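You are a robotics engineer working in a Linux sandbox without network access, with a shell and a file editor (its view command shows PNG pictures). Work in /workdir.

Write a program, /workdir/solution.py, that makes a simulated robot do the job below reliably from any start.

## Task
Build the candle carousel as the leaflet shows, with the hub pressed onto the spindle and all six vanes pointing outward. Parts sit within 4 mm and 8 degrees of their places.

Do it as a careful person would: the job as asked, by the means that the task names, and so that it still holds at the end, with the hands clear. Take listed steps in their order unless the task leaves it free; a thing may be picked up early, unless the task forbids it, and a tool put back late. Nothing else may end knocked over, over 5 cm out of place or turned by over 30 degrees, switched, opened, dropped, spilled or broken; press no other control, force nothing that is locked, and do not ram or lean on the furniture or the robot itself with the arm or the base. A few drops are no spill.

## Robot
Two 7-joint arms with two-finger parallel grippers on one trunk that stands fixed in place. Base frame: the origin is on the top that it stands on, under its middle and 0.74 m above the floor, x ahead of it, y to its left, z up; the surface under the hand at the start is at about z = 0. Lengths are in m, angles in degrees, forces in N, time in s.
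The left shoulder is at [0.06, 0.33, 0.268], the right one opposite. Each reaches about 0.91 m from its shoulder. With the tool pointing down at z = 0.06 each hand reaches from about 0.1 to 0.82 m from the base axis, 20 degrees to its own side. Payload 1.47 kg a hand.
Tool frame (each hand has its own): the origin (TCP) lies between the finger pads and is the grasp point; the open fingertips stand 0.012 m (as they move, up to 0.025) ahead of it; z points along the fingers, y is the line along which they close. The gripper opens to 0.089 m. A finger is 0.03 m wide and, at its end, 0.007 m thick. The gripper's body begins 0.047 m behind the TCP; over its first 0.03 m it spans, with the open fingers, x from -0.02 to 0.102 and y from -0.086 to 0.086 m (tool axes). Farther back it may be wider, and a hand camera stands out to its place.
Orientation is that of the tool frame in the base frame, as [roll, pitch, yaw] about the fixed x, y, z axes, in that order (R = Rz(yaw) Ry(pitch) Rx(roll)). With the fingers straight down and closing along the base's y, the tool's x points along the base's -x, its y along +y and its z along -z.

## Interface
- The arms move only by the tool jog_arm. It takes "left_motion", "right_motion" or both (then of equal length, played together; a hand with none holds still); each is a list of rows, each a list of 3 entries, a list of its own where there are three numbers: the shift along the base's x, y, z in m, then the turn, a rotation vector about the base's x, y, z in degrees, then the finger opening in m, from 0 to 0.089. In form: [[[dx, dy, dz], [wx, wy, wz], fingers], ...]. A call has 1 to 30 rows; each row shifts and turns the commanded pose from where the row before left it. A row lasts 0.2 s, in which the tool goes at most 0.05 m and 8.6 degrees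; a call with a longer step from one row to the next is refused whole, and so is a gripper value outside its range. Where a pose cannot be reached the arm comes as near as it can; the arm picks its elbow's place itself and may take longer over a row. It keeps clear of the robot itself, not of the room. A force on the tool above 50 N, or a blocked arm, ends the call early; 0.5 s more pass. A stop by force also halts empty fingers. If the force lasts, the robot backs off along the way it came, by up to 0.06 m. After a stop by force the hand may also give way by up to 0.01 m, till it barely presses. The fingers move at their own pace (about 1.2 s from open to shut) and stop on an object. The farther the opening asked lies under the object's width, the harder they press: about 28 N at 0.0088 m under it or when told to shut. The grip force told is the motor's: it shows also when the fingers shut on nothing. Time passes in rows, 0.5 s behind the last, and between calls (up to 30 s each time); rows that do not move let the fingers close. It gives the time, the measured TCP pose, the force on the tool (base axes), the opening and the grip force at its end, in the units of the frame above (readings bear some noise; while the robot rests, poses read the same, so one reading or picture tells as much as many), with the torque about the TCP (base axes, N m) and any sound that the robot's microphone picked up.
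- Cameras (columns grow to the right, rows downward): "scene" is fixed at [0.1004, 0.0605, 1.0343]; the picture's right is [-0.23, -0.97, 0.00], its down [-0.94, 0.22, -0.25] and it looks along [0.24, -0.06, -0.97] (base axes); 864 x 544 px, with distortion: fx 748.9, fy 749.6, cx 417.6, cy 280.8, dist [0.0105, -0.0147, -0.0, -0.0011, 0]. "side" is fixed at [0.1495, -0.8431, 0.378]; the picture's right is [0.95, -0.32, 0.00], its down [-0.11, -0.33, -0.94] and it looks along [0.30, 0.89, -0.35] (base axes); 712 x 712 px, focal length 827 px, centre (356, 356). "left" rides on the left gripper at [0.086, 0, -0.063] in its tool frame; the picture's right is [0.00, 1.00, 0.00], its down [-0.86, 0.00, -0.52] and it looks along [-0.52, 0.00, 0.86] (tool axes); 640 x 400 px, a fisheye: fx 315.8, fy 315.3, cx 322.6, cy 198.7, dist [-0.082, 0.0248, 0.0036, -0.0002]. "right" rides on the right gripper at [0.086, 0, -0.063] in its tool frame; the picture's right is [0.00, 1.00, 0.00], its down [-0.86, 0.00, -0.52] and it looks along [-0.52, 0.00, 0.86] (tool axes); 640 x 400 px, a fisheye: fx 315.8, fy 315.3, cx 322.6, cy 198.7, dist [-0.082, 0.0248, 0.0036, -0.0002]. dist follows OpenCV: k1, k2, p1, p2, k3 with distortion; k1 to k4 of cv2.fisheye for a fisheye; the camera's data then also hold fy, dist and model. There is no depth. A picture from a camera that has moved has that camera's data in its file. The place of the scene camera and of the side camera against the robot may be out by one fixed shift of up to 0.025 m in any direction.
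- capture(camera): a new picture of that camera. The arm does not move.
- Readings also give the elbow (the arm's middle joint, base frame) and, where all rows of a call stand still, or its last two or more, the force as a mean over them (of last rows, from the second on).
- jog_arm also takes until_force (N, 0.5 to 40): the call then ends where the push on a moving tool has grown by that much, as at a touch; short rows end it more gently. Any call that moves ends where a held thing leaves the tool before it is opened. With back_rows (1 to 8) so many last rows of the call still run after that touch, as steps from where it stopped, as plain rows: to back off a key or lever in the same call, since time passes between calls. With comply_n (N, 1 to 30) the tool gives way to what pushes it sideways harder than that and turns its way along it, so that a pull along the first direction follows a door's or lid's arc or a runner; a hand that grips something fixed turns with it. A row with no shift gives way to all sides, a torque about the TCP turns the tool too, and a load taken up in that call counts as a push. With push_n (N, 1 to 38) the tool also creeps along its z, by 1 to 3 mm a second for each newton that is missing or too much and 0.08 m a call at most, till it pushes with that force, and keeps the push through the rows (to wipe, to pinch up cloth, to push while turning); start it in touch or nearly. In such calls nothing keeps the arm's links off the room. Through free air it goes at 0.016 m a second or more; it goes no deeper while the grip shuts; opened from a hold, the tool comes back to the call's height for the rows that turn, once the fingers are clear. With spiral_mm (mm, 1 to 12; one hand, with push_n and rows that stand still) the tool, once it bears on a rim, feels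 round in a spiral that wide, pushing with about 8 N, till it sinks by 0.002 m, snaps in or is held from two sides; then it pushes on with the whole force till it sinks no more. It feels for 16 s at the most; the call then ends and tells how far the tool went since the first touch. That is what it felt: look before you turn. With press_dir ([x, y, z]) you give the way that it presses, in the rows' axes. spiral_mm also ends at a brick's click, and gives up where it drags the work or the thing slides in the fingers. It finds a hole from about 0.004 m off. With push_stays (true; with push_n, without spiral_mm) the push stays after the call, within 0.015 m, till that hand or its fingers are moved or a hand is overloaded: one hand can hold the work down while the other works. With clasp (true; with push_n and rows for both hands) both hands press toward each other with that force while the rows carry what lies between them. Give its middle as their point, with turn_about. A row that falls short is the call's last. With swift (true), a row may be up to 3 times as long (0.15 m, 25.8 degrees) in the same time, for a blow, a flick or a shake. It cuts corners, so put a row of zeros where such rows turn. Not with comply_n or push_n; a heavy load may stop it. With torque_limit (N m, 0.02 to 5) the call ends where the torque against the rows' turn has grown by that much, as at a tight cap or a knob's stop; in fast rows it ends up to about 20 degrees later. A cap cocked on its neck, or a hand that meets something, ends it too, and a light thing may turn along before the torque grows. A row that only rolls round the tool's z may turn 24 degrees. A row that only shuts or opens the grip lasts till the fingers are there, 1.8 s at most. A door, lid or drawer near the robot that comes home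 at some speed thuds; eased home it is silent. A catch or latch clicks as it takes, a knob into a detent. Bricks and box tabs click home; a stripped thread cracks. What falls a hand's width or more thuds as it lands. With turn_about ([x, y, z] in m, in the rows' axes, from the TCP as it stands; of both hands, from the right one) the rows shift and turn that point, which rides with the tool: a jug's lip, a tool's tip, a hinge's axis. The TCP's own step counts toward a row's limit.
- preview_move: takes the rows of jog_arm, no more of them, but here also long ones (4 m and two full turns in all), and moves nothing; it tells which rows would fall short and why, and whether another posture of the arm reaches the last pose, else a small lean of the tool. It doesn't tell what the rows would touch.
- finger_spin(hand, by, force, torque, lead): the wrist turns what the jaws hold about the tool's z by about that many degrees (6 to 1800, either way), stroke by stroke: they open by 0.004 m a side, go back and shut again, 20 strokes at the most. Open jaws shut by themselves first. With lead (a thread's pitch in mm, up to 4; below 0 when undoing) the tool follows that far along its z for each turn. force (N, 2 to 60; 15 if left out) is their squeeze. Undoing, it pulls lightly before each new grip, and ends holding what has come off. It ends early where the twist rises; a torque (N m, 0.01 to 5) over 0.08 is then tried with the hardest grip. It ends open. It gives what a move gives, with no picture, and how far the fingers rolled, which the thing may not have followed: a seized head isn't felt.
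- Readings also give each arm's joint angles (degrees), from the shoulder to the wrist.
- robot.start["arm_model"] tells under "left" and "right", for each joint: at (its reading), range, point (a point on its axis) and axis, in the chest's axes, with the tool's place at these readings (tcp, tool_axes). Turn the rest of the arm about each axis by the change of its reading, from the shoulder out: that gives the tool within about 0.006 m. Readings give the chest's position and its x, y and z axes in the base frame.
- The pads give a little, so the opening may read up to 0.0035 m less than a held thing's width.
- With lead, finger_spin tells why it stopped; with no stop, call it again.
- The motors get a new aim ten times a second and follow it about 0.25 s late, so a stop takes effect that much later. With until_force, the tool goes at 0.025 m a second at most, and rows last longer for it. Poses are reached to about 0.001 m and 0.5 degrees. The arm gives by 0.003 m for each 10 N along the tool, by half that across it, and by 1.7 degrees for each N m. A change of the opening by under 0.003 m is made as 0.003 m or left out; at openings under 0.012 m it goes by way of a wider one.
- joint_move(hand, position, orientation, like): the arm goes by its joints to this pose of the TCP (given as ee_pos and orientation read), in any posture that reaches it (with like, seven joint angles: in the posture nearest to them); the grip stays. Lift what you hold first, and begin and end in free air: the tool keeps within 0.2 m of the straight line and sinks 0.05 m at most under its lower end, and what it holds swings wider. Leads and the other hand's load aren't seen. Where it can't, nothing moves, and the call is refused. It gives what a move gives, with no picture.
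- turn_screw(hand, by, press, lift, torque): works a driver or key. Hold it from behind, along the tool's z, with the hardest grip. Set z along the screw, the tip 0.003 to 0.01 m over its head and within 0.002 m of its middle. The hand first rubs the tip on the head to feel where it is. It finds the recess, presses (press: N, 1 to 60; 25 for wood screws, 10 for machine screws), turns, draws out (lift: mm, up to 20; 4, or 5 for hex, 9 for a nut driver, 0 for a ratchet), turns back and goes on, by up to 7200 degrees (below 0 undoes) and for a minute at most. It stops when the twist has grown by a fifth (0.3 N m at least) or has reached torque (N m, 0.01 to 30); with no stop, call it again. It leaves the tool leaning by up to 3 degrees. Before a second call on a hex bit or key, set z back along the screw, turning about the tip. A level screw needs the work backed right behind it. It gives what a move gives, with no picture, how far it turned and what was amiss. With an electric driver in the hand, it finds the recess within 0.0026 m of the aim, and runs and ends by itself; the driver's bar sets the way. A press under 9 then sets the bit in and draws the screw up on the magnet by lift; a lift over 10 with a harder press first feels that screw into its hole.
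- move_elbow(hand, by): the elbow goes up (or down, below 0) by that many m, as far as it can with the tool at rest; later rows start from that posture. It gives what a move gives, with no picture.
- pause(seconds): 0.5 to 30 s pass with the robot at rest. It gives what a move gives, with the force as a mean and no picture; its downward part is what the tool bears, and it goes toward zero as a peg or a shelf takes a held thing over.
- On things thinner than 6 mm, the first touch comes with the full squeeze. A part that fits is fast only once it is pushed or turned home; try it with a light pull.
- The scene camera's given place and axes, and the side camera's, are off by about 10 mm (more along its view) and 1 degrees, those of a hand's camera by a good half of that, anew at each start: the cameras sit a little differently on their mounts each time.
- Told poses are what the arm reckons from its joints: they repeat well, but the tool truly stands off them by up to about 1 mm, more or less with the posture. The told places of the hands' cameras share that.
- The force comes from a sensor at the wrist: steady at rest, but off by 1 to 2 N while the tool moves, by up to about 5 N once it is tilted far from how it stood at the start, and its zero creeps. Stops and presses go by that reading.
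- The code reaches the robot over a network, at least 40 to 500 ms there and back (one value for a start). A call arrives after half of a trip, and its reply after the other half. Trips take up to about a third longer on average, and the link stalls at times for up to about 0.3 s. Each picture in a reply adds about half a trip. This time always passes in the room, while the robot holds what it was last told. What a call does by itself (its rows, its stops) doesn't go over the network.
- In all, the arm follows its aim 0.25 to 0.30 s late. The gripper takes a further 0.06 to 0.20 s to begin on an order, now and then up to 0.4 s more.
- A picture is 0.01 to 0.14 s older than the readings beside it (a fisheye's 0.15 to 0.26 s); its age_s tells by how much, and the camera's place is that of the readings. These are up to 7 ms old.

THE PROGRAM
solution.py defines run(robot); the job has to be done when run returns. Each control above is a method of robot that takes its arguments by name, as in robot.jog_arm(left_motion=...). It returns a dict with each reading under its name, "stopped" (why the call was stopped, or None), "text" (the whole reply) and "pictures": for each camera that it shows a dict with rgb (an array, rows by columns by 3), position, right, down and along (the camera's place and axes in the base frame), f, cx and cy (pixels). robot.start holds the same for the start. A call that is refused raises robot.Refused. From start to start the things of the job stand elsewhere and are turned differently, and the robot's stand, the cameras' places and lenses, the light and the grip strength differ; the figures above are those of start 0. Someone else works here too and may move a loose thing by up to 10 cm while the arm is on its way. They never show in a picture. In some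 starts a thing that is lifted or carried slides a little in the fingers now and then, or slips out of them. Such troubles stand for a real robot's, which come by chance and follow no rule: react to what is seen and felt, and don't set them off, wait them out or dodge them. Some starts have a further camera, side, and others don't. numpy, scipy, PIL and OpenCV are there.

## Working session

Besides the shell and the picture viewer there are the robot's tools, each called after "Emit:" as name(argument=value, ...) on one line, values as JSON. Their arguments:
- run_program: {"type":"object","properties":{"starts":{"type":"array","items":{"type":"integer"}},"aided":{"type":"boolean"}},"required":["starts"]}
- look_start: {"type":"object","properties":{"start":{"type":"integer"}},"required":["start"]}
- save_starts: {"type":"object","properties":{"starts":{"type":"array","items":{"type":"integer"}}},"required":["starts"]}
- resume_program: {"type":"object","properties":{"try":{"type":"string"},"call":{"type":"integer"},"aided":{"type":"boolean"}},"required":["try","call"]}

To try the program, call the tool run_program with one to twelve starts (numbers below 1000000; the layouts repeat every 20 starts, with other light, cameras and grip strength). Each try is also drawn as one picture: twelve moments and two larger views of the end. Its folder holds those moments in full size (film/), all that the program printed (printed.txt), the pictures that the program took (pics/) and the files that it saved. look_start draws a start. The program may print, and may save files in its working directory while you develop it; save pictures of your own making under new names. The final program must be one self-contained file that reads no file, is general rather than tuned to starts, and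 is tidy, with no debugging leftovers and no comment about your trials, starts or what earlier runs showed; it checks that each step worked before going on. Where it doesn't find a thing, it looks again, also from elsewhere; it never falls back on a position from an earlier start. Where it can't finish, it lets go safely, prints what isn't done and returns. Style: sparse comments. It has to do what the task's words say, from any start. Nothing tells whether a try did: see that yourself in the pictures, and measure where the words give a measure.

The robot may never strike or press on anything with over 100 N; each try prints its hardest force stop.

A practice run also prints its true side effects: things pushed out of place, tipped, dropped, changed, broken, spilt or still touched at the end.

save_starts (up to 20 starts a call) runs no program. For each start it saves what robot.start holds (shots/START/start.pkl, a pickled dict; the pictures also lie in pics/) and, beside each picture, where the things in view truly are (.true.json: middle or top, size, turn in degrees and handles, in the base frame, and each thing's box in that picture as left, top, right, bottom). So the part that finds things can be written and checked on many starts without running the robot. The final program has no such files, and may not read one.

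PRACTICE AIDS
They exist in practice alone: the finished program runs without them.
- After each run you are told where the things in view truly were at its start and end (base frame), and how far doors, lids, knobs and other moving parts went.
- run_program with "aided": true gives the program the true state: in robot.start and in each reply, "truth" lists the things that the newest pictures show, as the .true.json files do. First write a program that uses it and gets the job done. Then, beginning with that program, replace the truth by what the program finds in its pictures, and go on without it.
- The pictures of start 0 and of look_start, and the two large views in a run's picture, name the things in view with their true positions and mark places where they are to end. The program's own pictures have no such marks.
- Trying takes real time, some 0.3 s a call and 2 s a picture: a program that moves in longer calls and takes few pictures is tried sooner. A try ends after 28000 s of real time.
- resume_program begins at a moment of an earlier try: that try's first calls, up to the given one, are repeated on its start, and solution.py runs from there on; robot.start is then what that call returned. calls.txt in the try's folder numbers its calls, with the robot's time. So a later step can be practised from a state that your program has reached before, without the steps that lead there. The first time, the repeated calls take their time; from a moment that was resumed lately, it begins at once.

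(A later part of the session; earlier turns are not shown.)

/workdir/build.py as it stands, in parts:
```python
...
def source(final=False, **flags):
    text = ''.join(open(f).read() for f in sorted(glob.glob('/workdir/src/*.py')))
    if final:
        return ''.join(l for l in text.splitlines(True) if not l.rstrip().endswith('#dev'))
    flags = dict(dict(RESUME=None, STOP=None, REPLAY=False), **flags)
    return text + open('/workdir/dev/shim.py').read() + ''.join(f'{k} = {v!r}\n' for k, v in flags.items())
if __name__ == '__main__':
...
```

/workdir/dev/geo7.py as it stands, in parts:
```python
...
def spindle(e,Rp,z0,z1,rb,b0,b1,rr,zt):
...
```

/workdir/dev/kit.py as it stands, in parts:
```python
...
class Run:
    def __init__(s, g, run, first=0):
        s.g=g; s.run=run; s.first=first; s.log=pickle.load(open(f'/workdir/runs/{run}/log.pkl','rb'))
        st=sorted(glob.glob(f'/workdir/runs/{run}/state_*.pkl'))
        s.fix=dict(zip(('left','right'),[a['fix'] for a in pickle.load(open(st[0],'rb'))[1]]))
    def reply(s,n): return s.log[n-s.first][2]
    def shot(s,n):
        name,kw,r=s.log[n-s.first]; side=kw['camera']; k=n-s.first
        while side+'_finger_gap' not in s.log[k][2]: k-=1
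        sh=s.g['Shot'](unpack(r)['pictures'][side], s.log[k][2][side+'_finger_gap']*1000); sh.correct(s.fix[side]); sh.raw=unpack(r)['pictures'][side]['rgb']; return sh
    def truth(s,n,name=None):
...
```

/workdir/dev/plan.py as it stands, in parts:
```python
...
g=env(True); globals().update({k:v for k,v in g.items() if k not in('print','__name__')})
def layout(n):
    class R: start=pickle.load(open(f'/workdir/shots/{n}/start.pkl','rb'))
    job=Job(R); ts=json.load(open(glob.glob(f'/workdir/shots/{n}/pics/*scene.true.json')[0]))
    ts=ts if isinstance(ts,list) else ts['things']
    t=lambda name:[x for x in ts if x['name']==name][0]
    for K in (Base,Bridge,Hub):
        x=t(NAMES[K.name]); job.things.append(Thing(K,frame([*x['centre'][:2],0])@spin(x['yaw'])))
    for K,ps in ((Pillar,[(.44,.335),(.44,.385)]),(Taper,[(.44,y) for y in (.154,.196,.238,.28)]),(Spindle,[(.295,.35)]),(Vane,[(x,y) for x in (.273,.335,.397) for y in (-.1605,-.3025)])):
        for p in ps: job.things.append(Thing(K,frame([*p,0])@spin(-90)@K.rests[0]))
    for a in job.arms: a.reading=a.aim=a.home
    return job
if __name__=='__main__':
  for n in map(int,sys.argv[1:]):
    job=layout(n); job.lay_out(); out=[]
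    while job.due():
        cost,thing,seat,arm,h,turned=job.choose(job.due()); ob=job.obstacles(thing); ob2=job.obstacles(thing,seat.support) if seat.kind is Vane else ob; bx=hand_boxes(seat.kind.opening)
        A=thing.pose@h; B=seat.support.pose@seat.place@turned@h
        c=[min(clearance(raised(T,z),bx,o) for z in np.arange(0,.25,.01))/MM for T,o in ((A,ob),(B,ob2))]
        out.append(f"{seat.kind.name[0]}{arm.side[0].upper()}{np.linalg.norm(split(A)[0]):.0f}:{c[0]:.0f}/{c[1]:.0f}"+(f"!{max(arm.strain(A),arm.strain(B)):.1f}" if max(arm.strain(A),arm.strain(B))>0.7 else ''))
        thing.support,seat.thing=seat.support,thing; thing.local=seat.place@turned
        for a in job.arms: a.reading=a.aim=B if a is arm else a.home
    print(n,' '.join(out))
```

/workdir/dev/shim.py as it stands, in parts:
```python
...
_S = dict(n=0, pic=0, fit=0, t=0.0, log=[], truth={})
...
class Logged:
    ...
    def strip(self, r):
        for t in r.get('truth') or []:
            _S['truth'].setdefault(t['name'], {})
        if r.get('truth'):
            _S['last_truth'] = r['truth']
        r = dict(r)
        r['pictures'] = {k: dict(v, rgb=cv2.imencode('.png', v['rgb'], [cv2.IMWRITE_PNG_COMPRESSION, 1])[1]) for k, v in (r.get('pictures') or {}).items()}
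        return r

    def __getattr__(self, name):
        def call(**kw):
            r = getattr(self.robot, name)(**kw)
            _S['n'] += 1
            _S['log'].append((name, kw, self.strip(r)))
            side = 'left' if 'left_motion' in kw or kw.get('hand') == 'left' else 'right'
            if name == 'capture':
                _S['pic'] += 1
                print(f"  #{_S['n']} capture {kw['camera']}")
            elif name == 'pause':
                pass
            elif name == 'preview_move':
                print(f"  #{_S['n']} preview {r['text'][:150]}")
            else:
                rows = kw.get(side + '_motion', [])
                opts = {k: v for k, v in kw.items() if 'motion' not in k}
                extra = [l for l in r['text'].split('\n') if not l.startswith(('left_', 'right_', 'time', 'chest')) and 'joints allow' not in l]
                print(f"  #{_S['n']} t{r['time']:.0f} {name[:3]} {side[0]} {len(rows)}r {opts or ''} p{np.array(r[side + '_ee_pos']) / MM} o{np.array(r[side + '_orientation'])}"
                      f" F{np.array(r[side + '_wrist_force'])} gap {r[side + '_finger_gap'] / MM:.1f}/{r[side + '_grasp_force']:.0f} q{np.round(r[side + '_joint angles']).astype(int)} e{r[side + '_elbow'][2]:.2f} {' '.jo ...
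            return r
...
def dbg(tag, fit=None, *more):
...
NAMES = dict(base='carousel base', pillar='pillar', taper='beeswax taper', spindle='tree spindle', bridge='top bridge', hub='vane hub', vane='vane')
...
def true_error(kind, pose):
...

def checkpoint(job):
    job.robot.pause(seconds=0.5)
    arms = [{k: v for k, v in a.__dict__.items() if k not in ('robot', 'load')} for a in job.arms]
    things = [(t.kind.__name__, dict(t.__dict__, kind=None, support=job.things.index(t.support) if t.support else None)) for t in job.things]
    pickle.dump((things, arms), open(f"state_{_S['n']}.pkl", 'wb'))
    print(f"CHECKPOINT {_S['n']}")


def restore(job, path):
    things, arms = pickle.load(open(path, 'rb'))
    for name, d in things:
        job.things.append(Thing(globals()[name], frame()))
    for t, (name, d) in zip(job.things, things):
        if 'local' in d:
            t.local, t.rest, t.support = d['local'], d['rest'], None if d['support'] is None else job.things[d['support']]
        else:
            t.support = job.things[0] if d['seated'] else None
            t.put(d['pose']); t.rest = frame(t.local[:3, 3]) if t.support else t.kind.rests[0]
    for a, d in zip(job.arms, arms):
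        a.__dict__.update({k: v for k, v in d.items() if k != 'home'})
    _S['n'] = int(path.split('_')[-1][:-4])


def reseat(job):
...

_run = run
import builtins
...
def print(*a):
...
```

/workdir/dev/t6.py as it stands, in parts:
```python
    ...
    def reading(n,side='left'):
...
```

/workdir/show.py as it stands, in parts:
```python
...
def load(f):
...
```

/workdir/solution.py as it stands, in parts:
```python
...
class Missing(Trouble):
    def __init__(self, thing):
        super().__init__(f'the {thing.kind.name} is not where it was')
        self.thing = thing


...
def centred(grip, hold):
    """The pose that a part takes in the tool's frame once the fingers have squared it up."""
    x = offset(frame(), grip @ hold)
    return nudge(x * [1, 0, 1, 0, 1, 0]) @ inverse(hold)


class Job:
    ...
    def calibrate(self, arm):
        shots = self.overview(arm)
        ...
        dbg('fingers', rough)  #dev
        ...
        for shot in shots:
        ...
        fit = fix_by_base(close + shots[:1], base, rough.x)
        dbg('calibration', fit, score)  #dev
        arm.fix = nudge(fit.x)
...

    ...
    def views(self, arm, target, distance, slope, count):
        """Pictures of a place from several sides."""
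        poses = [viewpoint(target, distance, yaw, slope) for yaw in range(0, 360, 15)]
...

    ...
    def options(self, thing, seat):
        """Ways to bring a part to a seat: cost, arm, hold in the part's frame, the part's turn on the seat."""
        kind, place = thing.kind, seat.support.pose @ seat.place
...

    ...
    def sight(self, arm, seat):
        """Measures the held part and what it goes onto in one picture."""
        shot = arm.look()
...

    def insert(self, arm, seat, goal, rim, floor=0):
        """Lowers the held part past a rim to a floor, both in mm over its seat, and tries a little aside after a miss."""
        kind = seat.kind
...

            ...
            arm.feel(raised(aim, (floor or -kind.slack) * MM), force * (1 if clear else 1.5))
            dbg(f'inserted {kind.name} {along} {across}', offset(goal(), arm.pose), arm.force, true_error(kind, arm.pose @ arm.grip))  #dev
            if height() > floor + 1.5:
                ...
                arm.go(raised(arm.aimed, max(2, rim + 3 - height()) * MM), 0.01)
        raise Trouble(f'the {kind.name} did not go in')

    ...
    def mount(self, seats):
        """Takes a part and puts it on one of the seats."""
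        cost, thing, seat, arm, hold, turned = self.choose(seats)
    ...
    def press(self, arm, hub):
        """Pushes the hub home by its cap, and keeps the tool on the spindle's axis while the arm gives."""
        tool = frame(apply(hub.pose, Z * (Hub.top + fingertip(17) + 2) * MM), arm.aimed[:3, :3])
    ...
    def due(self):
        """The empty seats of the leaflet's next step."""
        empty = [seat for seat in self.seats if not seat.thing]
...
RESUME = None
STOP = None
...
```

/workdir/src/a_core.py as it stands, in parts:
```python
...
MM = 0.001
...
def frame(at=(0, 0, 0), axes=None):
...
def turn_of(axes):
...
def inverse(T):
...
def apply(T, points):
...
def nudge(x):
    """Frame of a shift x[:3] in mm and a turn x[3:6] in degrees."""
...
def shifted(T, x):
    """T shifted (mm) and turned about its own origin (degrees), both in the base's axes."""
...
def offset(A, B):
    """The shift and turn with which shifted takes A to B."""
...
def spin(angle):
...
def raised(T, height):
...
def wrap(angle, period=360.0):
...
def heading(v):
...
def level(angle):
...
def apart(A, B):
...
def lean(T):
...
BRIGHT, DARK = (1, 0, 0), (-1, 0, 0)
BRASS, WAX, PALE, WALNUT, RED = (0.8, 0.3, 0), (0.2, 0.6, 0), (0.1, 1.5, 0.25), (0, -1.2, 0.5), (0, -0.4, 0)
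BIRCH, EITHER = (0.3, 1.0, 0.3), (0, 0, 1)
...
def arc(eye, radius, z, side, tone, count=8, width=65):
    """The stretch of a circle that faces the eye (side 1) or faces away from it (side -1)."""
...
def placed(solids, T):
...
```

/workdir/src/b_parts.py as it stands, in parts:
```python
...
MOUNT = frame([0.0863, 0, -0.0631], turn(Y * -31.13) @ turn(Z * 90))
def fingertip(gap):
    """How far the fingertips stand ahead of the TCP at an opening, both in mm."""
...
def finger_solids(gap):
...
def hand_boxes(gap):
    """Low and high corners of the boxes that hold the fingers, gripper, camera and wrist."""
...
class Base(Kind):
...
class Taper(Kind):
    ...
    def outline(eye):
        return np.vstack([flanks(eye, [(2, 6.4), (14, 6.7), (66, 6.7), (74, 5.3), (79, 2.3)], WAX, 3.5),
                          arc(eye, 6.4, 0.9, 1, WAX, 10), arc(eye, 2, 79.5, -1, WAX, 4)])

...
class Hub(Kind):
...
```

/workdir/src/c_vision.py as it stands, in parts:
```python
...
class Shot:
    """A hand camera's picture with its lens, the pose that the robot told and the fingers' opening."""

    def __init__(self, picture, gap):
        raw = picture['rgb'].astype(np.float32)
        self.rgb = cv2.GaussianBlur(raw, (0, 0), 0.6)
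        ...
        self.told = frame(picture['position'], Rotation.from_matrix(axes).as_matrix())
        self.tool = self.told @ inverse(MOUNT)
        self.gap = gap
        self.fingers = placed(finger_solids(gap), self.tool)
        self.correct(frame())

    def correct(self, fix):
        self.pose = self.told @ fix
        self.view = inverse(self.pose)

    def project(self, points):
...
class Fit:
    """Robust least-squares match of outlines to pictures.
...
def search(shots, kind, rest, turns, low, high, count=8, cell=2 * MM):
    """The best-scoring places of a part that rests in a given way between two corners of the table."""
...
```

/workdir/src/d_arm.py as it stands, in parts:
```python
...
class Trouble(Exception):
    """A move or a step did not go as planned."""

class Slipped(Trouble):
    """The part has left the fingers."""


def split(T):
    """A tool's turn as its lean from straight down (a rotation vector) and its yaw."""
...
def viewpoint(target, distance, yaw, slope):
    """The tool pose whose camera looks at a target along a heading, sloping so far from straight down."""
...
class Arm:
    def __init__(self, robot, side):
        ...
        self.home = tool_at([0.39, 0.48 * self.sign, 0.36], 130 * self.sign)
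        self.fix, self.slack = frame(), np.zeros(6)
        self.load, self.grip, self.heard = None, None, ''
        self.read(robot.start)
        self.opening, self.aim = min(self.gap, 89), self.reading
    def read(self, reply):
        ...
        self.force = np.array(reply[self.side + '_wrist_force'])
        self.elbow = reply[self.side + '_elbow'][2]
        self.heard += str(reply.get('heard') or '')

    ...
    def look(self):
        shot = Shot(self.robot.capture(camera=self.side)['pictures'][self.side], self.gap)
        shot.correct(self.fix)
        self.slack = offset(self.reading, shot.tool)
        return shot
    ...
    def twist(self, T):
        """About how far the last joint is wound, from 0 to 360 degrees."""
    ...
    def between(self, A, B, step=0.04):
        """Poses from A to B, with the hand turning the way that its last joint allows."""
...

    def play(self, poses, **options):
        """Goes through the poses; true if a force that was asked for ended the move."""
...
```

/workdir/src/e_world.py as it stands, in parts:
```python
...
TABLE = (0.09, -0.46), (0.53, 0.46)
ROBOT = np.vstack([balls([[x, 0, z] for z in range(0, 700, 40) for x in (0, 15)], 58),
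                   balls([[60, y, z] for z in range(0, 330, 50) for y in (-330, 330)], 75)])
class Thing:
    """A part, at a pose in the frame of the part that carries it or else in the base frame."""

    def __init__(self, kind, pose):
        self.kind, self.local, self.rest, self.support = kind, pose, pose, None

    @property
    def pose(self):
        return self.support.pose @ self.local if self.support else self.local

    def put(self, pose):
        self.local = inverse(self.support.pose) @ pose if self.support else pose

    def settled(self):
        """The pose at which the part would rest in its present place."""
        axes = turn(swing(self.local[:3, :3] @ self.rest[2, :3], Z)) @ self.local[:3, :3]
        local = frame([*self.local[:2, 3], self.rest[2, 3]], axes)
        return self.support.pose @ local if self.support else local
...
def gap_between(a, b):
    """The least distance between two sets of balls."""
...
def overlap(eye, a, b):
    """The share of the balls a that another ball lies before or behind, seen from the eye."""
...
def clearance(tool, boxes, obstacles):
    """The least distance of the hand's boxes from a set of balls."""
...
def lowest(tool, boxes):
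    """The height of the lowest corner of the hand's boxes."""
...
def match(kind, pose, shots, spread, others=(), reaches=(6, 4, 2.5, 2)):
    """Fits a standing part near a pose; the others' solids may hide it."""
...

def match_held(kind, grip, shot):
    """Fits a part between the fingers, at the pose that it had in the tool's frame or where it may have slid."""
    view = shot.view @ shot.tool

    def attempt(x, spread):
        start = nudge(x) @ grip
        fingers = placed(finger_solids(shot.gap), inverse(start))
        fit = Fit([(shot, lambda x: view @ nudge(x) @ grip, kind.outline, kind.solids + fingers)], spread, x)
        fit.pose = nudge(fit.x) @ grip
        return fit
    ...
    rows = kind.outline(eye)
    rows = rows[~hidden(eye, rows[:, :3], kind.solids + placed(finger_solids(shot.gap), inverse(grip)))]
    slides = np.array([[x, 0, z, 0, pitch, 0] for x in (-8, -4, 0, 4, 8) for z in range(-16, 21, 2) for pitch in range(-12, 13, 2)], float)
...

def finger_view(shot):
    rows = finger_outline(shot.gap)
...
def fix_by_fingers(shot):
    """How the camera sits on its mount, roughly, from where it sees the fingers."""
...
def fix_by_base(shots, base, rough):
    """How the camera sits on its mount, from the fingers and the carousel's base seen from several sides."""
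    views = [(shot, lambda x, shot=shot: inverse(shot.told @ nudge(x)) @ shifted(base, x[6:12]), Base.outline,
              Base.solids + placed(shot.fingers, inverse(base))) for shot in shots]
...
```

```bash
cd /workdir && cp -r src dev/src_013 && python3 - <<'E'
import re
def sub(path, old, new, count=1):
    s=open(path).read(); assert old in s, (path, old); open(path,'w').write(s.replace(old,new,count))
sub('src/a_core.py','(0.2, 0.6, 0), (0.1, 1.5','(0, 0.55, 0.3), (0.1, 1.5')
sub('src/b_parts.py','[(2, 6.4), (14, 6.7), (66, 6.7), (74, 5.3), (79, 2.3)]','[(2, 6.75), (14, 6.95), (66, 6.95), (75, 5.6), (79.5, 2.4)]')
sub('src/b_parts.py','arc(eye, 2, 79.5, -1, WAX, 4)','arc(eye, 2, 79.9, -1, WAX, 4)')
sub('src/c_vision.py','''    """A hand camera's picture with its lens, the pose that the robot told and the fingers' opening."""

    def __init__(self, picture, gap):
''','''    """A hand camera's picture with its lens, the poses that the robot told and the fingers' opening."""

    def __init__(self, picture, reading, gap):
''')
sub('src/c_vision.py','''        self.tool = self.told @ inverse(MOUNT)
        self.gap = gap
        self.fingers = placed(finger_solids(gap), self.tool)
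        self.correct(frame())

    def correct(self, fix):
        self.pose = self.told @ fix
        self.view = inverse(self.pose)
''','''        self.reading, self.gap = reading, gap

    def correct(self, told_mount, fix):
        self.tool = self.told @ inverse(told_mount)
        self.fingers = placed(finger_solids(self.gap), self.tool)
        self.pose = self.tool @ MOUNT @ fix
        self.view = inverse(self.pose)
''')
sub('src/e_world.py','inverse(shot.told @ nudge(x))','inverse(shot.tool @ MOUNT @ nudge(x))')
sub('src/e_world.py','''def finger_view(shot):''','''def told_mount(shots):
    """Where the robot takes the camera to sit on the tool, apart from a steady offset of the arm's readings."""
    rows = np.vstack([np.hstack([shot.reading[:3, :3], np.eye(3)]) for shot in shots] + [0.3 * np.eye(6)[3:]])
    places = np.r_[np.concatenate([shot.told[:3, 3] - shot.reading[:3, 3] for shot in shots]), np.zeros(3)]
    axes = Rotation.from_matrix([shot.reading[:3, :3].T @ shot.told[:3, :3] for shot in shots]).mean().as_matrix()
    return frame(np.linalg.lstsq(rows, places, rcond=None)[0][:3], axes)


def finger_view(shot):''')
sub('src/e_world.py','''    """A part, at a pose in the frame of the part that carries it or else in the base frame."""

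    def __init__(self, kind, pose):
        self.kind, self.local, self.rest, self.support = kind, pose, pose, None

''','''    """A part, at a pose in the frame of the part that carries it or else in the base frame."""

    def __init__(self, kind):
        self.kind, self.local, self.rest, self.seat, self.lost = kind, frame(), frame(), None, True

    @property
    def support(self):
        return self.seat and self.seat.support

    def lay(self, pose, seat=None):
        """Notes that the part rests at this pose, loose or on a seat."""
        self.seat, self.lost = seat, False
        self.put(pose)
        self.rest = self.local

''')
sub('src/e_world.py','''def match_held(kind, grip, shot):
    """Fits a part between the fingers, at the pose that it had in the tool's frame or where it may have slid."""
    view = shot.view @ shot.tool

    def attempt(x, spread):
        start = nudge(x) @ grip
        fingers = placed(finger_solids(shot.gap), inverse(start))
        fit = Fit([(shot, lambda x: view @ nudge(x) @ grip, kind.outline, kind.solids + fingers)], spread, x)
''','''def match_held(kind, grip, shot, others):
    """Fits a part between the fingers, at the pose that it had in the tool's frame and where it may have slid."""
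    view = shot.view @ shot.tool

    def solids(x):
        return kind.solids + placed(shot.fingers + others, inverse(shot.tool @ nudge(x) @ grip))

    def attempt(x, spread):
        fit = Fit([(shot, lambda x: view @ nudge(x) @ grip, kind.outline, solids(x))], spread, x)
''')
sub('src/e_world.py','kind.solids + placed(finger_solids(shot.gap), inverse(grip)))]','solids(np.zeros(6)))]')

sub('src/d_arm.py','''        self.fix, self.slack = frame(), np.zeros(6)
        self.load, self.grip, self.heard = None, None, \'\'
''','''        self.told_mount, self.fix, self.slack = MOUNT, None, np.zeros(6)
        self.load, self.grip, self.taken, self.heard = None, None, None, \'\'
''')
sub('src/d_arm.py',"        self.elbow = reply[self.side + '_elbow'][2]\n","        self.joints = reply[self.side + '_joint angles']\n")
sub('src/d_arm.py','''        shot = Shot(self.robot.capture(camera=self.side)['pictures'][self.side], self.gap)
        shot.correct(self.fix)
''','''        shot = Shot(self.robot.capture(camera=self.side)['pictures'][self.side], self.reading, self.gap)
        shot.correct(self.told_mount, self.fix)
''')
sub('src/d_arm.py',"self.told_mount, self.fix, self.slack = MOUNT, None, np.zeros(6)","self.told_mount, self.fix, self.slack, self.calibrated = MOUNT, frame(), np.zeros(6), False")
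s=open('src/d_arm.py').read()
s=s[:s.index('    def play(')]+'''    def path(self, keys):
        return [T for A, B in zip(keys, keys[1:]) if np.abs(offset(A, B)).max() > 0.1 for T in self.between(A, B) + [B]]

    def rows(self, poses):
        goals = [shifted(T, -self.slack) for T in poses]
        return [[(B[:3, 3] - A[:3, 3]).tolist(), turn_of(B[:3, :3] @ A[:3, :3].T).tolist(), float(self.opening * MM)]
                for A, B in zip([self.aim] + goals, goals)]

    def reaches(self, keys):
        """Whether the arm could go on from its present posture through these poses."""
        poses = self.path(keys) or keys
        rows = self.rows(poses[::-int(np.ceil(len(poses) / 30))][::-1])
        return 'fall short' not in self.robot.preview_move(**{self.side + '_motion': rows})['text']

    def play(self, poses, **options):
        """Goes through the poses; true if a force that was asked for ended the move."""
        rows = self.rows(poses)
        for first in range(0, len(rows), 30):
            reply = self.robot.jog_arm(**{self.side + '_motion': rows[first:first + 30]}, **options)
            self.read(reply)
            goal = shifted(poses[:first + 30][-1], -self.slack)
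            miss = offset(goal, self.reading)
            if reply['stopped'] or 'out of reach' in reply['text'] and np.abs(miss).max() > 2:
                self.aim = self.reading
                if 'as much as was asked' in (reply['stopped'] or ''):
                    return True
                raise Trouble(reply['stopped'] or f'the {self.side} arm fell short')
        # The arm rests a little off its aim each time, so only part of a small miss is corrected.
        share = 0 if options or np.linalg.norm(self.force) > 2.5 else 0.4 if np.abs(miss).max() < 1.8 else 1
        self.aim = shifted(goal, share * miss)
        return False

    @property
    def aimed(self):
        return shifted(self.aim, self.slack)

    def go(self, goal, step=0.04):
        self.play(self.between(self.aimed, goal, step) + [goal])

    def feel(self, goal, force, step=1.5 * MM):
        return self.play(self.between(self.aimed, goal, step), until_force=force)

    def open(self, opening):
        self.opening = opening
        self.play([self.aimed])

    def wait(self, seconds):
        self.read(self.robot.pause(seconds=seconds))

    def grips(self, kind):
        return max(kind.width - 4, kind.squeeze + 0.7) < self.gap < kind.width + 1.5

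    def lift_elbow(self):
        if abs(self.joints[2]) > 35:
            self.read(self.robot.move_elbow(hand=self.side, by=0.3))
'''
s=s.replace('''class Slipped(Trouble):
    """The part has left the fingers."""


''','')
open('src/d_arm.py','w').write(s)
E
cat > src/f_job.py <<'E'


# ---------------------------------------------------------------- moving about and looking

RACKS, TALLEST = 32 * MM, 255 * MM
COUNTS = {Base: 1, Spindle: 1, Vane: 6, Hub: 1, Bridge: 1, Taper: 4, Pillar: 2}
OVERVIEW = [(0.3, 0.0, 260, 15), (0.28, 0.2, 190, 22), (0.33, 0.3, 100, 25), (0.35, 0.25, 35, 22)]


class Seat:
    def __init__(self, kind, support, at, yaw=0):
        self.kind, self.support, self.place = kind, support, frame(np.array(at) * MM) @ spin(yaw)

    @property
    def pose(self):
        return self.support.pose @ self.place

    def nearest(self, pose):
        """The seated pose that is turned most like the given one."""
        yaw = heading((inverse(self.pose) @ pose)[:3, 0])
        return self.pose @ spin(yaw if self.kind.notch < 60 else yaw - wrap(yaw, self.kind.notch))

    def bears(self, pose):
        miss = offset(self.nearest(pose), pose)
        return np.linalg.norm(miss[:3]) < 3.5 and np.linalg.norm(miss[3:]) < 7


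class Bench:
    """The two arms and what is known of the parts on the table."""

    def __init__(self, robot):
        self.robot = robot
        self.arms = [Arm(robot, 'left'), Arm(robot, 'right')]
        self.things = [Thing(kind) for kind, count in COUNTS.items() for _ in range(count)]
        self.base, self.spindle, self.hub = (self.all(kind)[0] for kind in (Base, Spindle, Hub))
        self.failures = []

    def all(self, kind):
        return [thing for thing in self.things if thing.kind is kind]

    def known(self, *without):
        return [thing for thing in self.things if not thing.lost and thing not in without]

    def lost(self, kind=None):
        return [thing for thing in self.things if thing.lost and kind in (None, thing.kind)]

    def obstacles(self, *without):
        return np.vstack([ROBOT] + [thing.room() for thing in self.known(*without)])

    def solids(self, *without):
        return [solid for thing in self.known(*without) for solid in placed(thing.kind.solids, thing.pose)]

    def cost(self, arm, tool, gap, obstacles):
        """How tight and how awkward a pose is, and whether one like it has failed before."""
        boxes = hand_boxes(gap)
        room = min(clearance(raised(tool, h), boxes, obstacles) for h in (0, 0.02, 0.04, 0.06))
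        strain = max(arm.strain(tool), arm.strain(raised(tool, 0.06)))
        failed = sum(other is arm and np.abs(offset(T, tool)).max() < 25 for other, T in self.failures)
        return strain ** 2 + 5 * max(0, strain - 0.8) + max(0, 1 - room / 0.025) ** 2 + 300 * max(0, 0.006 - room) + 0.6 * failed

    def route(self, arm, lead, goal, gap, load=None, grip=None):
        """Key poses of the lowest free way that the arm can follow, from the end of the lead to over the goal."""
        obstacles, boxes, start = self.obstacles(load), hand_boxes(gap), lead[-1]
        floor, previews = TALLEST if self.base.lost else RACKS, 0

        def room(T):
            least = min(clearance(T, boxes, obstacles), lowest(T, boxes) - floor)
            if load:
                held = load.room(T @ grip)
                least = min(least, gap_between(held, obstacles), (held[:, 2] - held[:, 3]).min() - floor)
            return least

        for margin in (14 * MM, 6 * MM):
            for height in np.arange(min(start[2, 3], goal[2, 3]), 0.49, 0.015):
                A, B = (raised(T, max(0, height - T[2, 3])) for T in (start, goal))
                if min(room(A), room(B)) < margin:
                    continue
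                middle = [0.36, (A[1, 3] + B[1, 3]) / 2, max(A[2, 3], B[2, 3])]
                for keys in ([A, B], [A, frame(A[:3, 3], B[:3, :3]), B], [A, frame(B[:3, 3], A[:3, :3]), B],
                             [A, frame(middle, A[:3, :3]), frame(middle, B[:3, :3]), B]):
                    ease = max(1.3, arm.strain(A), arm.strain(B)) + 0.01
                    if previews < 8 and all(room(T) > margin and arm.strain(T) < ease
                                            for P, Q in zip(keys, keys[1:]) for T in arm.between(P, Q, 0.012)):
                        previews += 1
                        if arm.reaches(lead + keys + [goal]):
                            return lead + keys
        raise Trouble(f'the {arm.side} arm has no free way')

    def travel(self, arm, goal, down=True):
        keys = self.route(arm, [arm.aimed], goal, max(arm.gap, arm.opening), arm.load, arm.grip)
        arm.play(arm.path(keys + [goal] * down) or [arm.aimed])

    def park(self, arm):
        if apart(arm.pose, arm.home) > 0.02:
            self.travel(arm, arm.home)
        arm.lift_elbow()

    def use(self, arm):
        """Gets the other arm out of the way, and eases this one if its elbow has wandered far."""
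        for other in self.arms:
            if other is not arm or abs(arm.joints[2]) > 75:
                self.park(other)

    def overview(self, arm, places=OVERVIEW):
        self.use(arm)
        arm.opening, shots = 89, []
        for x, y, yaw, slope in places:
            self.travel(arm, viewpoint(np.array([x, y * arm.sign, 0]), 0.42, yaw * arm.sign, slope))
            shots.append(arm.look())
        return shots

    def views(self, arm, target, distance, slope, count):
        """Pictures of a place from several sides."""
        poses = [viewpoint(target, distance, yaw, slope) for yaw in range(0, 360, 15)]
        costs = np.array([self.cost(arm, T, arm.opening, self.obstacles()) for T in poses])
        chosen = []
        for _ in range(count):
            best = int(np.argmin(costs))
            chosen.append(poses[best])
            likeness = np.cos(np.radians(15 * (np.arange(24) - best)))
            costs += 2 * (likeness if count < 3 else likeness.clip(0)) ** 2
        shots = []
        for T in sorted(chosen, key=lambda T: arm.twist(T), reverse=arm.twist(arm.pose) > 180):
            try:
                self.travel(arm, T)
            except Trouble:
                self.failures.append((arm, T))
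                raise
            shots.append(arm.look())
        return shots

    def calibrate(self, arm, shots):
        """Finds how the arm's camera sits on the hand, and corrects the pictures by it."""
        def adopt(x):
            arm.fix = nudge(x)
            for shot in shots:
                shot.correct(arm.told_mount, arm.fix)

        arm.told_mount = told_mount(shots)
        adopt(np.zeros(6))
        rough = max((fix_by_fingers(shot) for shot in shots[:2]), key=lambda fit: fit.count)
        dbg('fingers', rough, offset(MOUNT, arm.told_mount))  #dev
        adopt(rough.x)
        score, base = search(shots, Base, Base.rests[0], Base.turns, *TABLE, count=1, cell=3 * MM)[0]
        if score < 0.35:
            raise Trouble('the base is not in sight')
        close = []
        for yaw, slope, opening in ((20, 30, 89), (130, 12, 45), (240, 30, 24)):
            arm.opening = opening
            arm.go(viewpoint(base[:3, 3] + Z * 0.02, 0.22, yaw * arm.sign, slope), 0.045)
            close.append(arm.look())
        arm.opening = 89
        arm.go(raised(arm.pose, arm.home[2, 3] - arm.pose[2, 3]), 0.045)
        base = match(Base, base, close[:1], Base.spread, reaches=(10, 6, 4, 2)).pose
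        fit = fix_by_base(close + shots[:1], base, rough.x)
        dbg('calibration', fit, score)  #dev
        if fit.score < 0.7:
            raise Trouble('the pictures of the base do not agree')
        adopt(fit.x)
        arm.calibrated = True

    def fit(self, thing, shots, spread=None):
        others = self.solids(thing, *(arm.load for arm in self.arms))
        others += [solid for arm in self.arms if arm.load for solid in placed(arm.load.kind.solids, arm.pose @ arm.grip)]
        if not thing.support and lean(thing.pose) < 30:
            others += placed(thing.kind.rack, thing.settled())
        shots = sorted(shots, key=lambda shot: apart(shot.pose, thing.pose))[:4]
        return match(thing.kind, thing.settled(), shots, spread or thing.kind.spread, others)

    def confirm(self, thing, shots, spread=None):
        """Measures a part anew, or notes that it is no longer where it was."""
        fit = self.fit(thing, shots, spread)
        dbg(thing.kind.name, fit, true_error(thing.kind, fit.pose))  #dev
        if fit.score < 0.45:
            thing.lay(thing.pose)
            thing.lost = True
        else:
            thing.put(fit.pose)
        return not thing.lost

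    def recheck(self, thing, shots, spread=None):
        if not self.confirm(thing, shots, spread):
            raise Trouble(f'the {thing.kind.name} is not where it was')

    def survey(self, shots, kinds=COUNTS, area=TABLE):
        """Searches the pictures for the parts whose places are not known."""
        for kind in filter(self.lost, kinds):
            found, probe = [], Thing(kind)
            for rest in kind.rests:
                for score, pose in search(shots, kind, rest, kind.turns, *area, COUNTS[kind] + 4, kind.cell * MM):
                    probe.lay(pose)
                    if gap_between(probe.room(), self.obstacles()) > -8 * MM:
                        fit = self.fit(probe, shots)
                        found.append((fit.score + score, fit.score, pose, fit.pose))
            for total, score, rest, pose in sorted(found, key=lambda entry: -entry[0]):
                if score > 0.5 and total > 0.9 and self.lost(kind) and gap_between(probe.room(pose), self.obstacles()) > -6 * MM:
                    thing = self.lost(kind)[0]
                    if kind is Base and pose[:3, 0] @ thing.pose[:3, 0] < 0:
                        pose = pose @ spin(180)
                    thing.lay(rest)
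                    thing.put(pose)
                    dbg(f'found {kind.name} {total:.2f} {score:.2f}', thing.pose, true_error(kind, pose))  #dev


# ---------------------------------------------------------------- the job

ASIDE = [(0, 0), (0, 0), (1.2, 0), (-1.2, 0), (0, 1), (0, -1), (2.4, 0), (-2.4, 0), (0, 0)]
SIGHTING = {Bridge: (0.15, 0.15, 0.1, 0.02, 0.02, 0.1), Hub: (0.15, 0.15, 0.1, 0.02, 0.02, 0.1), Vane: (3, 3, 1, 0.7, 0.7, 8)}
SEATED = {Pillar: (0.3, 0.3, 0.4, 2, 2, 0), Spindle: (0.3, 0.3, 0.4, 2, 2, 0), Taper: (0.5, 0.5, 2, 2, 2, 0),
          Bridge: (1, 1, 2, 1, 1, 1), Hub: (1, 1, 2, 1, 1, 6), Vane: (1, 1, 2, 3, 3, 3)}
MISHAPS = 14


def centred(grip, hold):
    """The pose that a part takes in the tool's frame once the fingers have squared it up."""
    x = offset(frame(), grip @ hold)
    return nudge(x * [1, 0, 1, 0, 1, 0]) @ inverse(hold)


class Job(Bench):
    def __init__(self, robot):
        super().__init__(robot)
        self.pressed = False
        self.seats = ([Seat(Pillar, self.base, (x, 0, 7)) for x in (-62, 62)]
                      + [Seat(Spindle, self.base, (0, 0, 6)), Seat(Bridge, self.base, (0, 0, 166))]
                      + [Seat(Taper, self.base, (*cup, 22)) for cup in Base.cups] + [Seat(Hub, self.base, (0, 0, 203))]
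                      + [Seat(Vane, self.hub, level(a) * Hub.socket + Z * Hub.top, a) for a in range(0, 360, 60)])

    def empty(self):
        return [seat for seat in self.seats if not any(thing.seat is seat for thing in self.things)]

    def due(self):
        """The empty seats of the leaflet's next step."""
        empty = self.empty()
        return [seat for seat in empty if seat.kind is empty[0].kind]

    # ------------------------------------------------------------ planning

    def options(self, thing, seat):
        """Ways to bring a part to a seat: cost, arm, hold in the part's frame, the part's turn on the seat."""
        kind, turns = thing.kind, np.arange(0, 360, thing.kind.notch)
        if kind is Hub:
            # The right hand cannot turn to point straight away from its shoulder, so that way goes between two sockets.
            turns = turns + heading(seat.pose[:3, 3] - self.arms[1].shoulder) + 30 - heading(seat.pose[:3, 0])
        obstacles, around = self.obstacles(thing), self.obstacles(thing, seat.support, *[self.spindle] * (kind is Hub))
        for arm in self.arms:
            for rank, hold in enumerate(kind.holds):
                picks = [(self.cost(arm, tool, kind.opening, obstacles) + 0.4 * overlap((tool @ MOUNT)[:3, 3], thing.room(), obstacles),
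                          arm.twist(tool), a) for a in range(0, 360, kind.symmetry) for tool in [thing.pose @ spin(a) @ hold]]
                places = [(self.cost(arm, tool, kind.opening, around), arm.twist(tool), b)
                          for b in turns for tool in [seat.pose @ spin(b) @ hold]]
                cost, a, b = min((first + second + abs(before - after) / 1500, a, b)
                                 for first, before, a in picks for second, after, b in places)
                yield cost + 0.15 * rank + 0.15 * (apart(arm.pose, arm.home) < 0.02), thing, seat, arm, spin(a) @ hold, spin(b - a)

    def choose(self, seats):
        kind, support = seats[0].kind, seats[0].support
        free = [thing for thing in self.known() if thing.kind is kind and not thing.seat]
        if not free:
            raise Trouble(f'a {kind.name} is missing')
        pairs = [(0, thing, seat) for thing in free for seat in seats]
        if kind is Vane:
            # The wheel will overhang the nearest vanes, so they go first and that side is filled last.
            stock = frame(np.mean([thing.pose[:3, 3] for thing in free], axis=0))
            free = sorted(free, key=lambda thing: apart(thing.pose, support.pose))[:2]
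            seats = sorted(seats, key=lambda seat: apart(seat.pose, stock))
            pairs = [(1.5 * i + 1.0 * (j < 2 < len(seats)), thing, seat) for i, thing in enumerate(free) for j, seat in enumerate(seats)]
        return min(((cost + extra, *rest) for extra, thing, seat in pairs for cost, *rest in self.options(thing, seat)),
                   key=lambda option: option[0])

    def plan(self, seats):
        """The best way of the next step that the arm can follow from end to end."""
        for _ in range(6):
            cost, thing, seat, arm, hold, turned = self.choose(seats)
            pick, place = thing.pose @ hold, seat.pose @ turned @ hold
            dbg(f'plan {thing.kind.name} {arm.side} cost {cost:.2f}', pick, place)  #dev
            if cost > 8:
                break
            self.use(arm)
            try:
                lead = self.route(arm, [arm.aimed], pick, thing.kind.opening) + [pick]
                self.route(arm, lead, place, thing.kind.width, thing, inverse(hold))
                return thing, seat, arm, hold, turned
            except Trouble:
                self.failures += [(arm, pick), (arm, place)]
        raise Trouble(f'no hand can bring the {thing.kind.name} to its place')

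    # ------------------------------------------------------------ handling

    def take(self, arm, thing, hold):
        kind = thing.kind
        arm.opening = kind.opening
        self.travel(arm, raised(thing.pose @ hold, 0.055))
        self.recheck(thing, [arm.look()])
        arm.go(raised(thing.pose @ hold, 0.04))
        if arm.feel(thing.pose @ hold, 8, 5 * MM):
            raise Trouble(f'the fingers met something on their way to the {kind.name}')
        self.recheck(thing, [arm.look()])
        if apart(arm.pose, thing.pose @ hold) > 1.5 * MM:
            arm.go(thing.pose @ hold)
        arm.open(kind.squeeze)
        if not arm.grips(kind):
            raise Trouble(f'the fingers missed the {kind.name}')
        arm.load = thing
        arm.grip = arm.taken = centred(inverse(arm.pose) @ thing.pose, hold)
        arm.go(raised(arm.aimed, 0.03), 0.01)

    def sight(self, arm, seat=None):
        """Measures the held part and what it goes onto in one picture."""
        kind, shot = arm.load.kind, arm.look()
        firm, loose = match_held(kind, arm.taken, shot, self.solids(arm.load))
        dbg('held ' + kind.name, firm, true_error(kind, shot.tool @ firm.pose))  #dev
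        dbg('slid ' + kind.name, loose, true_error(kind, shot.tool @ loose.pose))  #dev
        if not arm.grips(kind):
            raise Trouble(f'the {kind.name} has left the fingers')
        if loose.count > 1.15 * firm.count + 2:
            arm.grip = arm.taken = loose.pose
        else:
            arm.grip = firm.pose
        if seat:
            self.recheck(seat.support, [shot], SIGHTING.get(kind))

    def insert(self, arm, seat, goal, rim, floor=0):
        """Lowers the held part past a rim to a floor, both in mm over its seat, and tries a little aside after a miss."""
        kind = arm.load.kind
        force, clear = 4 if kind is Taper or floor else 10, True

        def height():
            return (arm.pose[2, 3] - goal()[2, 3]) / MM

        for along, across in ASIDE:
            yaw = split(goal())[1]
            aim = frame((level(yaw) * along + level(yaw + 90) * across) * MM) @ goal()
            if clear:
                for over in (5, 2):
                    arm.go(raised(aim, (rim + over) * MM))
            else:
                aim = raised(arm.aimed, -height() * MM)
            arm.feel(raised(aim, (floor or -kind.slack) * MM), force * (1 if clear else 1.5))
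            dbg(f'inserted {kind.name} {along} {across}', offset(goal(), arm.pose), arm.force, true_error(kind, arm.pose @ arm.grip))  #dev
            if height() > floor + 3:
                self.sight(arm, seat)
            if height() < floor + (2 if clear else 3):
                return True
            clear = not clear or height() > rim - 4
            if clear:
                arm.go(raised(arm.aimed, max(2, rim + 3 - height()) * MM), 0.01)
        return False

    def approach(self, arm, seat, goal):
        """Brings the held part over its goal, which shifts with what the pictures show."""
        hover = (arm.load.kind.depth + 18) * MM
        self.travel(arm, raised(goal(), hover), down=False)
        for _ in range(4):
            self.sight(arm, seat)
            over = raised(goal(), arm.pose[2, 3] - goal()[2, 3])
            if apart(arm.pose, over) < 5 * MM and apart(over, goal()) < hover + 0.04:
                break
            arm.play(arm.between(arm.aimed, over) + [over] + arm.between(over, raised(goal(), hover), 0.02))

    def bring(self, arm, seat, turned):
        kind = seat.kind

        def goal():
            return seat.pose @ turned @ inverse(arm.grip)

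        def on_spindle():
            return frame((apply(self.spindle.pose, Z * 0.22) - apply(self.base.pose, Z * 0.226)) * [1, 1, 0]) @ goal()

        self.approach(arm, seat, goal)
        stages = {Bridge: [(on_spindle, kind.depth, 45), (goal, 18)], Hub: [(on_spindle, kind.depth)]}.get(kind, [(goal, kind.depth)])
        if not all(self.insert(arm, seat, *stage) for stage in stages):
            raise Trouble(f'the {kind.name} did not go in')

    def release(self, arm):
        opening, arm.load = arm.load.kind.opening, None
        arm.open(opening)
        arm.go(raised(arm.aimed, 0.055), 0.015)

    def put_back(self, arm):
        thing = arm.load

        def goal():
            return thing.settled() @ inverse(arm.grip)

        self.approach(arm, None, goal)
        if not self.insert(arm, None, goal, 5 if thing.kind in (Bridge, Hub) else 24):
            arm.feel(goal(), 3)
        self.release(arm)

    def check_seated(self, thing, shots):
        """Makes sure that a part sits on its seat; if not, it counts as loose again."""
        self.recheck(thing, shots, SEATED[thing.kind])
        dbg(f'result {thing.kind.name}', offset(thing.seat.nearest(thing.pose), thing.pose))  #dev
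        if not thing.seat.bears(thing.pose):
            thing.lay(thing.pose)
            raise Trouble(f'the {thing.kind.name} does not sit right')

    def mount(self, seats):
        """Takes a part and puts it on one of the seats."""
        thing, seat, arm, hold, turned = self.plan(seats)
        kind, tried = thing.kind, thing.pose @ hold
        if kind in (Bridge, Hub):
            self.inspect(arm)
        try:
            self.take(arm, thing, hold)
            tried, arm.heard = seat.pose @ turned @ hold, ''
            self.bring(arm, seat, turned)
        except Trouble:
            self.failures.append((arm, tried))
            raise
        pose = arm.pose @ arm.grip
        thing.lay(seat.nearest(pose) if kind is not Hub else seat.pose @ turned, seat)
        thing.put(pose)
        self.release(arm)
        self.check_seated(thing, [arm.look()])
        if kind is Hub:
            self.press(arm)
        elif kind is not Spindle:
            thing.local = thing.rest
        checkpoint(self)  #dev

    def inspect(self, arm):
        """Measures the base and the tall parts that stand in it."""
        arm.opening = 70
        shots = self.views(arm, apply(self.base.pose, Z * 0.19), 0.18, 42, 2)
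        self.recheck(self.base, shots)
        for thing in self.known():
            if thing.seat and thing.kind in (Pillar, Spindle):
                thing.local = thing.rest
                self.check_seated(thing, shots)

    def press(self, arm):
        """Pushes the hub home by its cap, and keeps the tool on the spindle's axis while the arm gives."""
        tool = frame(apply(self.hub.pose, Z * (Hub.top + fingertip(17) + 2) * MM), arm.aimed[:3, :3])
        arm.opening = 36
        arm.go(raised(tool, 0.025))
        arm.feel(tool, 4, 3 * MM)
        arm.open(0)
        start, axis = arm.aimed, arm.pose[:3, 3]
        for _ in range(22):
            if 'snap' in arm.heard or arm.force[2] > 42:
                break
            arm.play([frame((axis - arm.pose[:3, 3]) * [1, 1, 0] - Z * 2 * MM) @ arm.aimed])
            dbg('press', true_error(Hub, self.hub.pose))  #dev
        self.pressed = 'snap' in arm.heard
        arm.go(start, 4 * MM)
        arm.open(36)
        arm.go(raised(arm.aimed, 0.035), 0.015)
        self.check_seated(self.hub, [arm.look()])
        self.hub.rest = self.hub.local

    # ------------------------------------------------------------ the whole job

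    def free_hands(self):
        for arm in self.arms:
            if arm.load:
                arm.wait(2)
                if arm.grips(arm.load.kind):
                    self.put_back(arm)
                else:
                    arm.load.lost, arm.load = True, None
            if arm.opening < 20:
                arm.open(arm.gap + 16)
            if arm.pose[2, 3] < 0.33:
                arm.go(raised(arm.aimed, arm.home[2, 3] - arm.pose[2, 3]), 0.02)

    def take_stock(self):
        """Looks the table over from both sides and finds the parts that are not where they were."""
        shots = []
        for arm in sorted(self.arms, key=lambda arm: apart(arm.pose, arm.home), reverse=True):
            seen = self.overview(arm)
            if not arm.calibrated:
                self.calibrate(arm, seen)
            shots += seen
        for thing in self.known():
            if not thing.seat:
                self.confirm(thing, shots)
        self.survey(shots)
        if self.lost():
            raise Trouble(f'a {self.lost()[0].kind.name} is not in sight')

    def build(self):
        mishaps, unsure = 0, True
        unsure = not RESUME  #dev
        while self.due() and mishaps < MISHAPS:
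            try:
                if unsure:
                    self.free_hands()
                    self.take_stock()
                    checkpoint(self)  #dev
                unsure = False
                self.mount(self.due())
            except (Trouble, self.robot.Refused) as trouble:
                print(f'Setback: {trouble}')
                mishaps, unsure = mishaps + 1, True
                halt(mishaps)  #dev


def run(robot):
    job = Job(robot)
    RESUME and restore(job, RESUME)  #dev
    job.build()
    for arm in job.arms:
        job.park(arm)
E
python3 - <<'E'
s=open('/workdir/dev/shim.py').read()
a=s.index('def checkpoint'); b=s.index('_run = run')
s=s[:a]+'''def checkpoint(job):
    job.robot.pause(seconds=0.5)
    arms = [{k: v for k, v in a.__dict__.items() if k not in ('robot', 'load')} for a in job.arms]
    things = [dict(t.__dict__, kind=None, seat=job.seats.index(t.seat) if t.seat else None) for t in job.things]
    pickle.dump((things, arms, job.pressed), open(f"state_{_S['n']}.pkl", 'wb'))
    print(f"CHECKPOINT {_S['n']}")


def restore(job, path):
    things, arms, job.pressed = pickle.load(open(path, 'rb'))
    for t, d in zip(job.things, things):
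        t.__dict__.update(d, kind=t.kind, seat=None if d['seat'] is None else job.seats[d['seat']])
    for a, d in zip(job.arms, arms):
        a.__dict__.update({k: v for k, v in d.items() if k != 'home'})
    _S['n'] = int(path.split('_')[-1][:-4])


def halt(mishaps):
    if mishaps >= int(STOP or 99):
        raise RuntimeError('dev stop')


'''+s[b:]
s=s.replace('''                print(f"  #{_S['n']} preview {r['text'][:150]}")''','''                'fall short' in r['text'] and print(f"  #{_S['n']} preview {r['text'][:200]}")''')
s=s.replace("        if r.get('truth'):\n","        if r.get('truth'):\n")
open('/workdir/dev/shim.py','w').write(s)
s=open('/workdir/dev/kit.py').read()
s=s.replace('''s.fix=dict(zip(('left','right'),[a['fix'] for a in pickle.load(open(st[0],'rb'))[1]]))''','''s.fix=dict(zip(('left','right'),[(a.get('told_mount',g['MOUNT']),a['fix']) for a in pickle.load(open(st[0],'rb'))[1]]))''')
s=s.replace("[side], s.log[k][2][side+'_finger_gap']*1000); sh.correct(s.fix[side])","[side], None, s.log[k][2][side+'_finger_gap']*1000); sh.correct(*s.fix[side])")
open('/workdir/dev/kit.py','w').write(s)
s=open('/workdir/dev/plan.py').read()
a=s.index("    for K in (Base,Bridge,Hub)")
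s=s[:a]+'''    for K in (Base,Bridge,Hub):
        x=t(NAMES[K.name]); job.lost(K)[0].lay(frame([*x['centre'][:2],0])@spin(x['yaw']))
    for K,ps in ((Pillar,[(.44,.335),(.44,.385)]),(Taper,[(.44,y) for y in (.154,.196,.238,.28)]),(Spindle,[(.295,.35)]),(Vane,[(x,y) for x in (.273,.335,.397) for y in (-.1605,-.3025)])):
        for p in ps: job.lost(K)[0].lay(frame([*p,0])@spin(-90)@K.rests[0])
    for a in job.arms: a.reading=a.aim=a.home; a.reaches=lambda keys: True
    job.use=lambda arm: None
    return job
if __name__=='__main__':
  for n in map(int,sys.argv[1:]):
    job=layout(n); out=[]
    while job.due():
        nf=len(job.failures); thing,seat,arm,h,turned=job.plan(job.due()); ob=job.obstacles(thing); ob2=job.obstacles(thing,seat.support) if seat.kind is Vane else ob; bx=hand_boxes(seat.kind.opening)
        A=thing.pose@h; B=seat.pose@turned@h
        c=[min(clearance(raised(T,z),bx,o) for z in np.arange(0,.25,.01))/MM for T,o in ((A,ob),(B,ob2))]
        out.append(f"{seat.kind.name[0]}{arm.side[0].upper()}{np.linalg.norm(split(A)[0]):.0f}:{c[0]:.0f}/{c[1]:.0f}"+(f"!{max(arm.strain(A),arm.strain(B)):.1f}" if max(arm.strain(A),arm.strain(B))>0.7 else '')+'X'*(len(job.failures)-nf))
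        thing.lay(seat.pose@turned,seat)
        for a in job.arms: a.reading=a.aim=raised(B,.055) if a is arm else a.home
    print(n,' '.join(out))
'''
open('/workdir/dev/plan.py','w').write(s)
E
python3 build.py STOP=3 && cd dev && time python3 plan.py 6 3 9 0
```

```text
1481 lines
6 pL0:17/101 pL0:58/87 sL0:84/36 bR0:61/6 tR10:10/12 tL10:10/12 tL10:10/12 tL10:129/12 hL0:10/-4 vR22:16/23 vL22:18/23!0.9 vR12:19/21 vR2:27/7 vR2:75/7 vR22:76/5!1.0
3 pL0:17/101 pL0:75/52 sL0:77/36 bR0:28/6 tL10:10/13 tL10:10/12 tL10:10/13 tL10:140/12 hL0:9/-4 vR22:25/23 vL12:22/21!0.9 vR2:13/7 vR2:27/23 vR2:75/7 vR22:76/5!1.0
9 pL0:17/101 pL0:80/65 sL0:78/38 bR0:39/6 tR10:10/13 tL10:10/13 tL10:10/12 tL10:181/12 hR0:34/-4 vR22:18/23 vL22:18/23!0.9 vR2:10/7 vR2:27/23 vR2:75/7 vR22:76/5!1.0
0 pL0:17/101 pL0:58/87 sL0:84/36 bR0:71/6 tR10:10/12 tL10:10/12 tL10:10/12 tL10:163/12 hL0:25/-4 vR22:7/23 vR12:12/21!0.8 vR2:12/7 vR2:27/7!0.7 vR2:27/7 vR22:76/5!1.0
real	0m38.194s
user	0m37.694s
sys	0m0.225s
```

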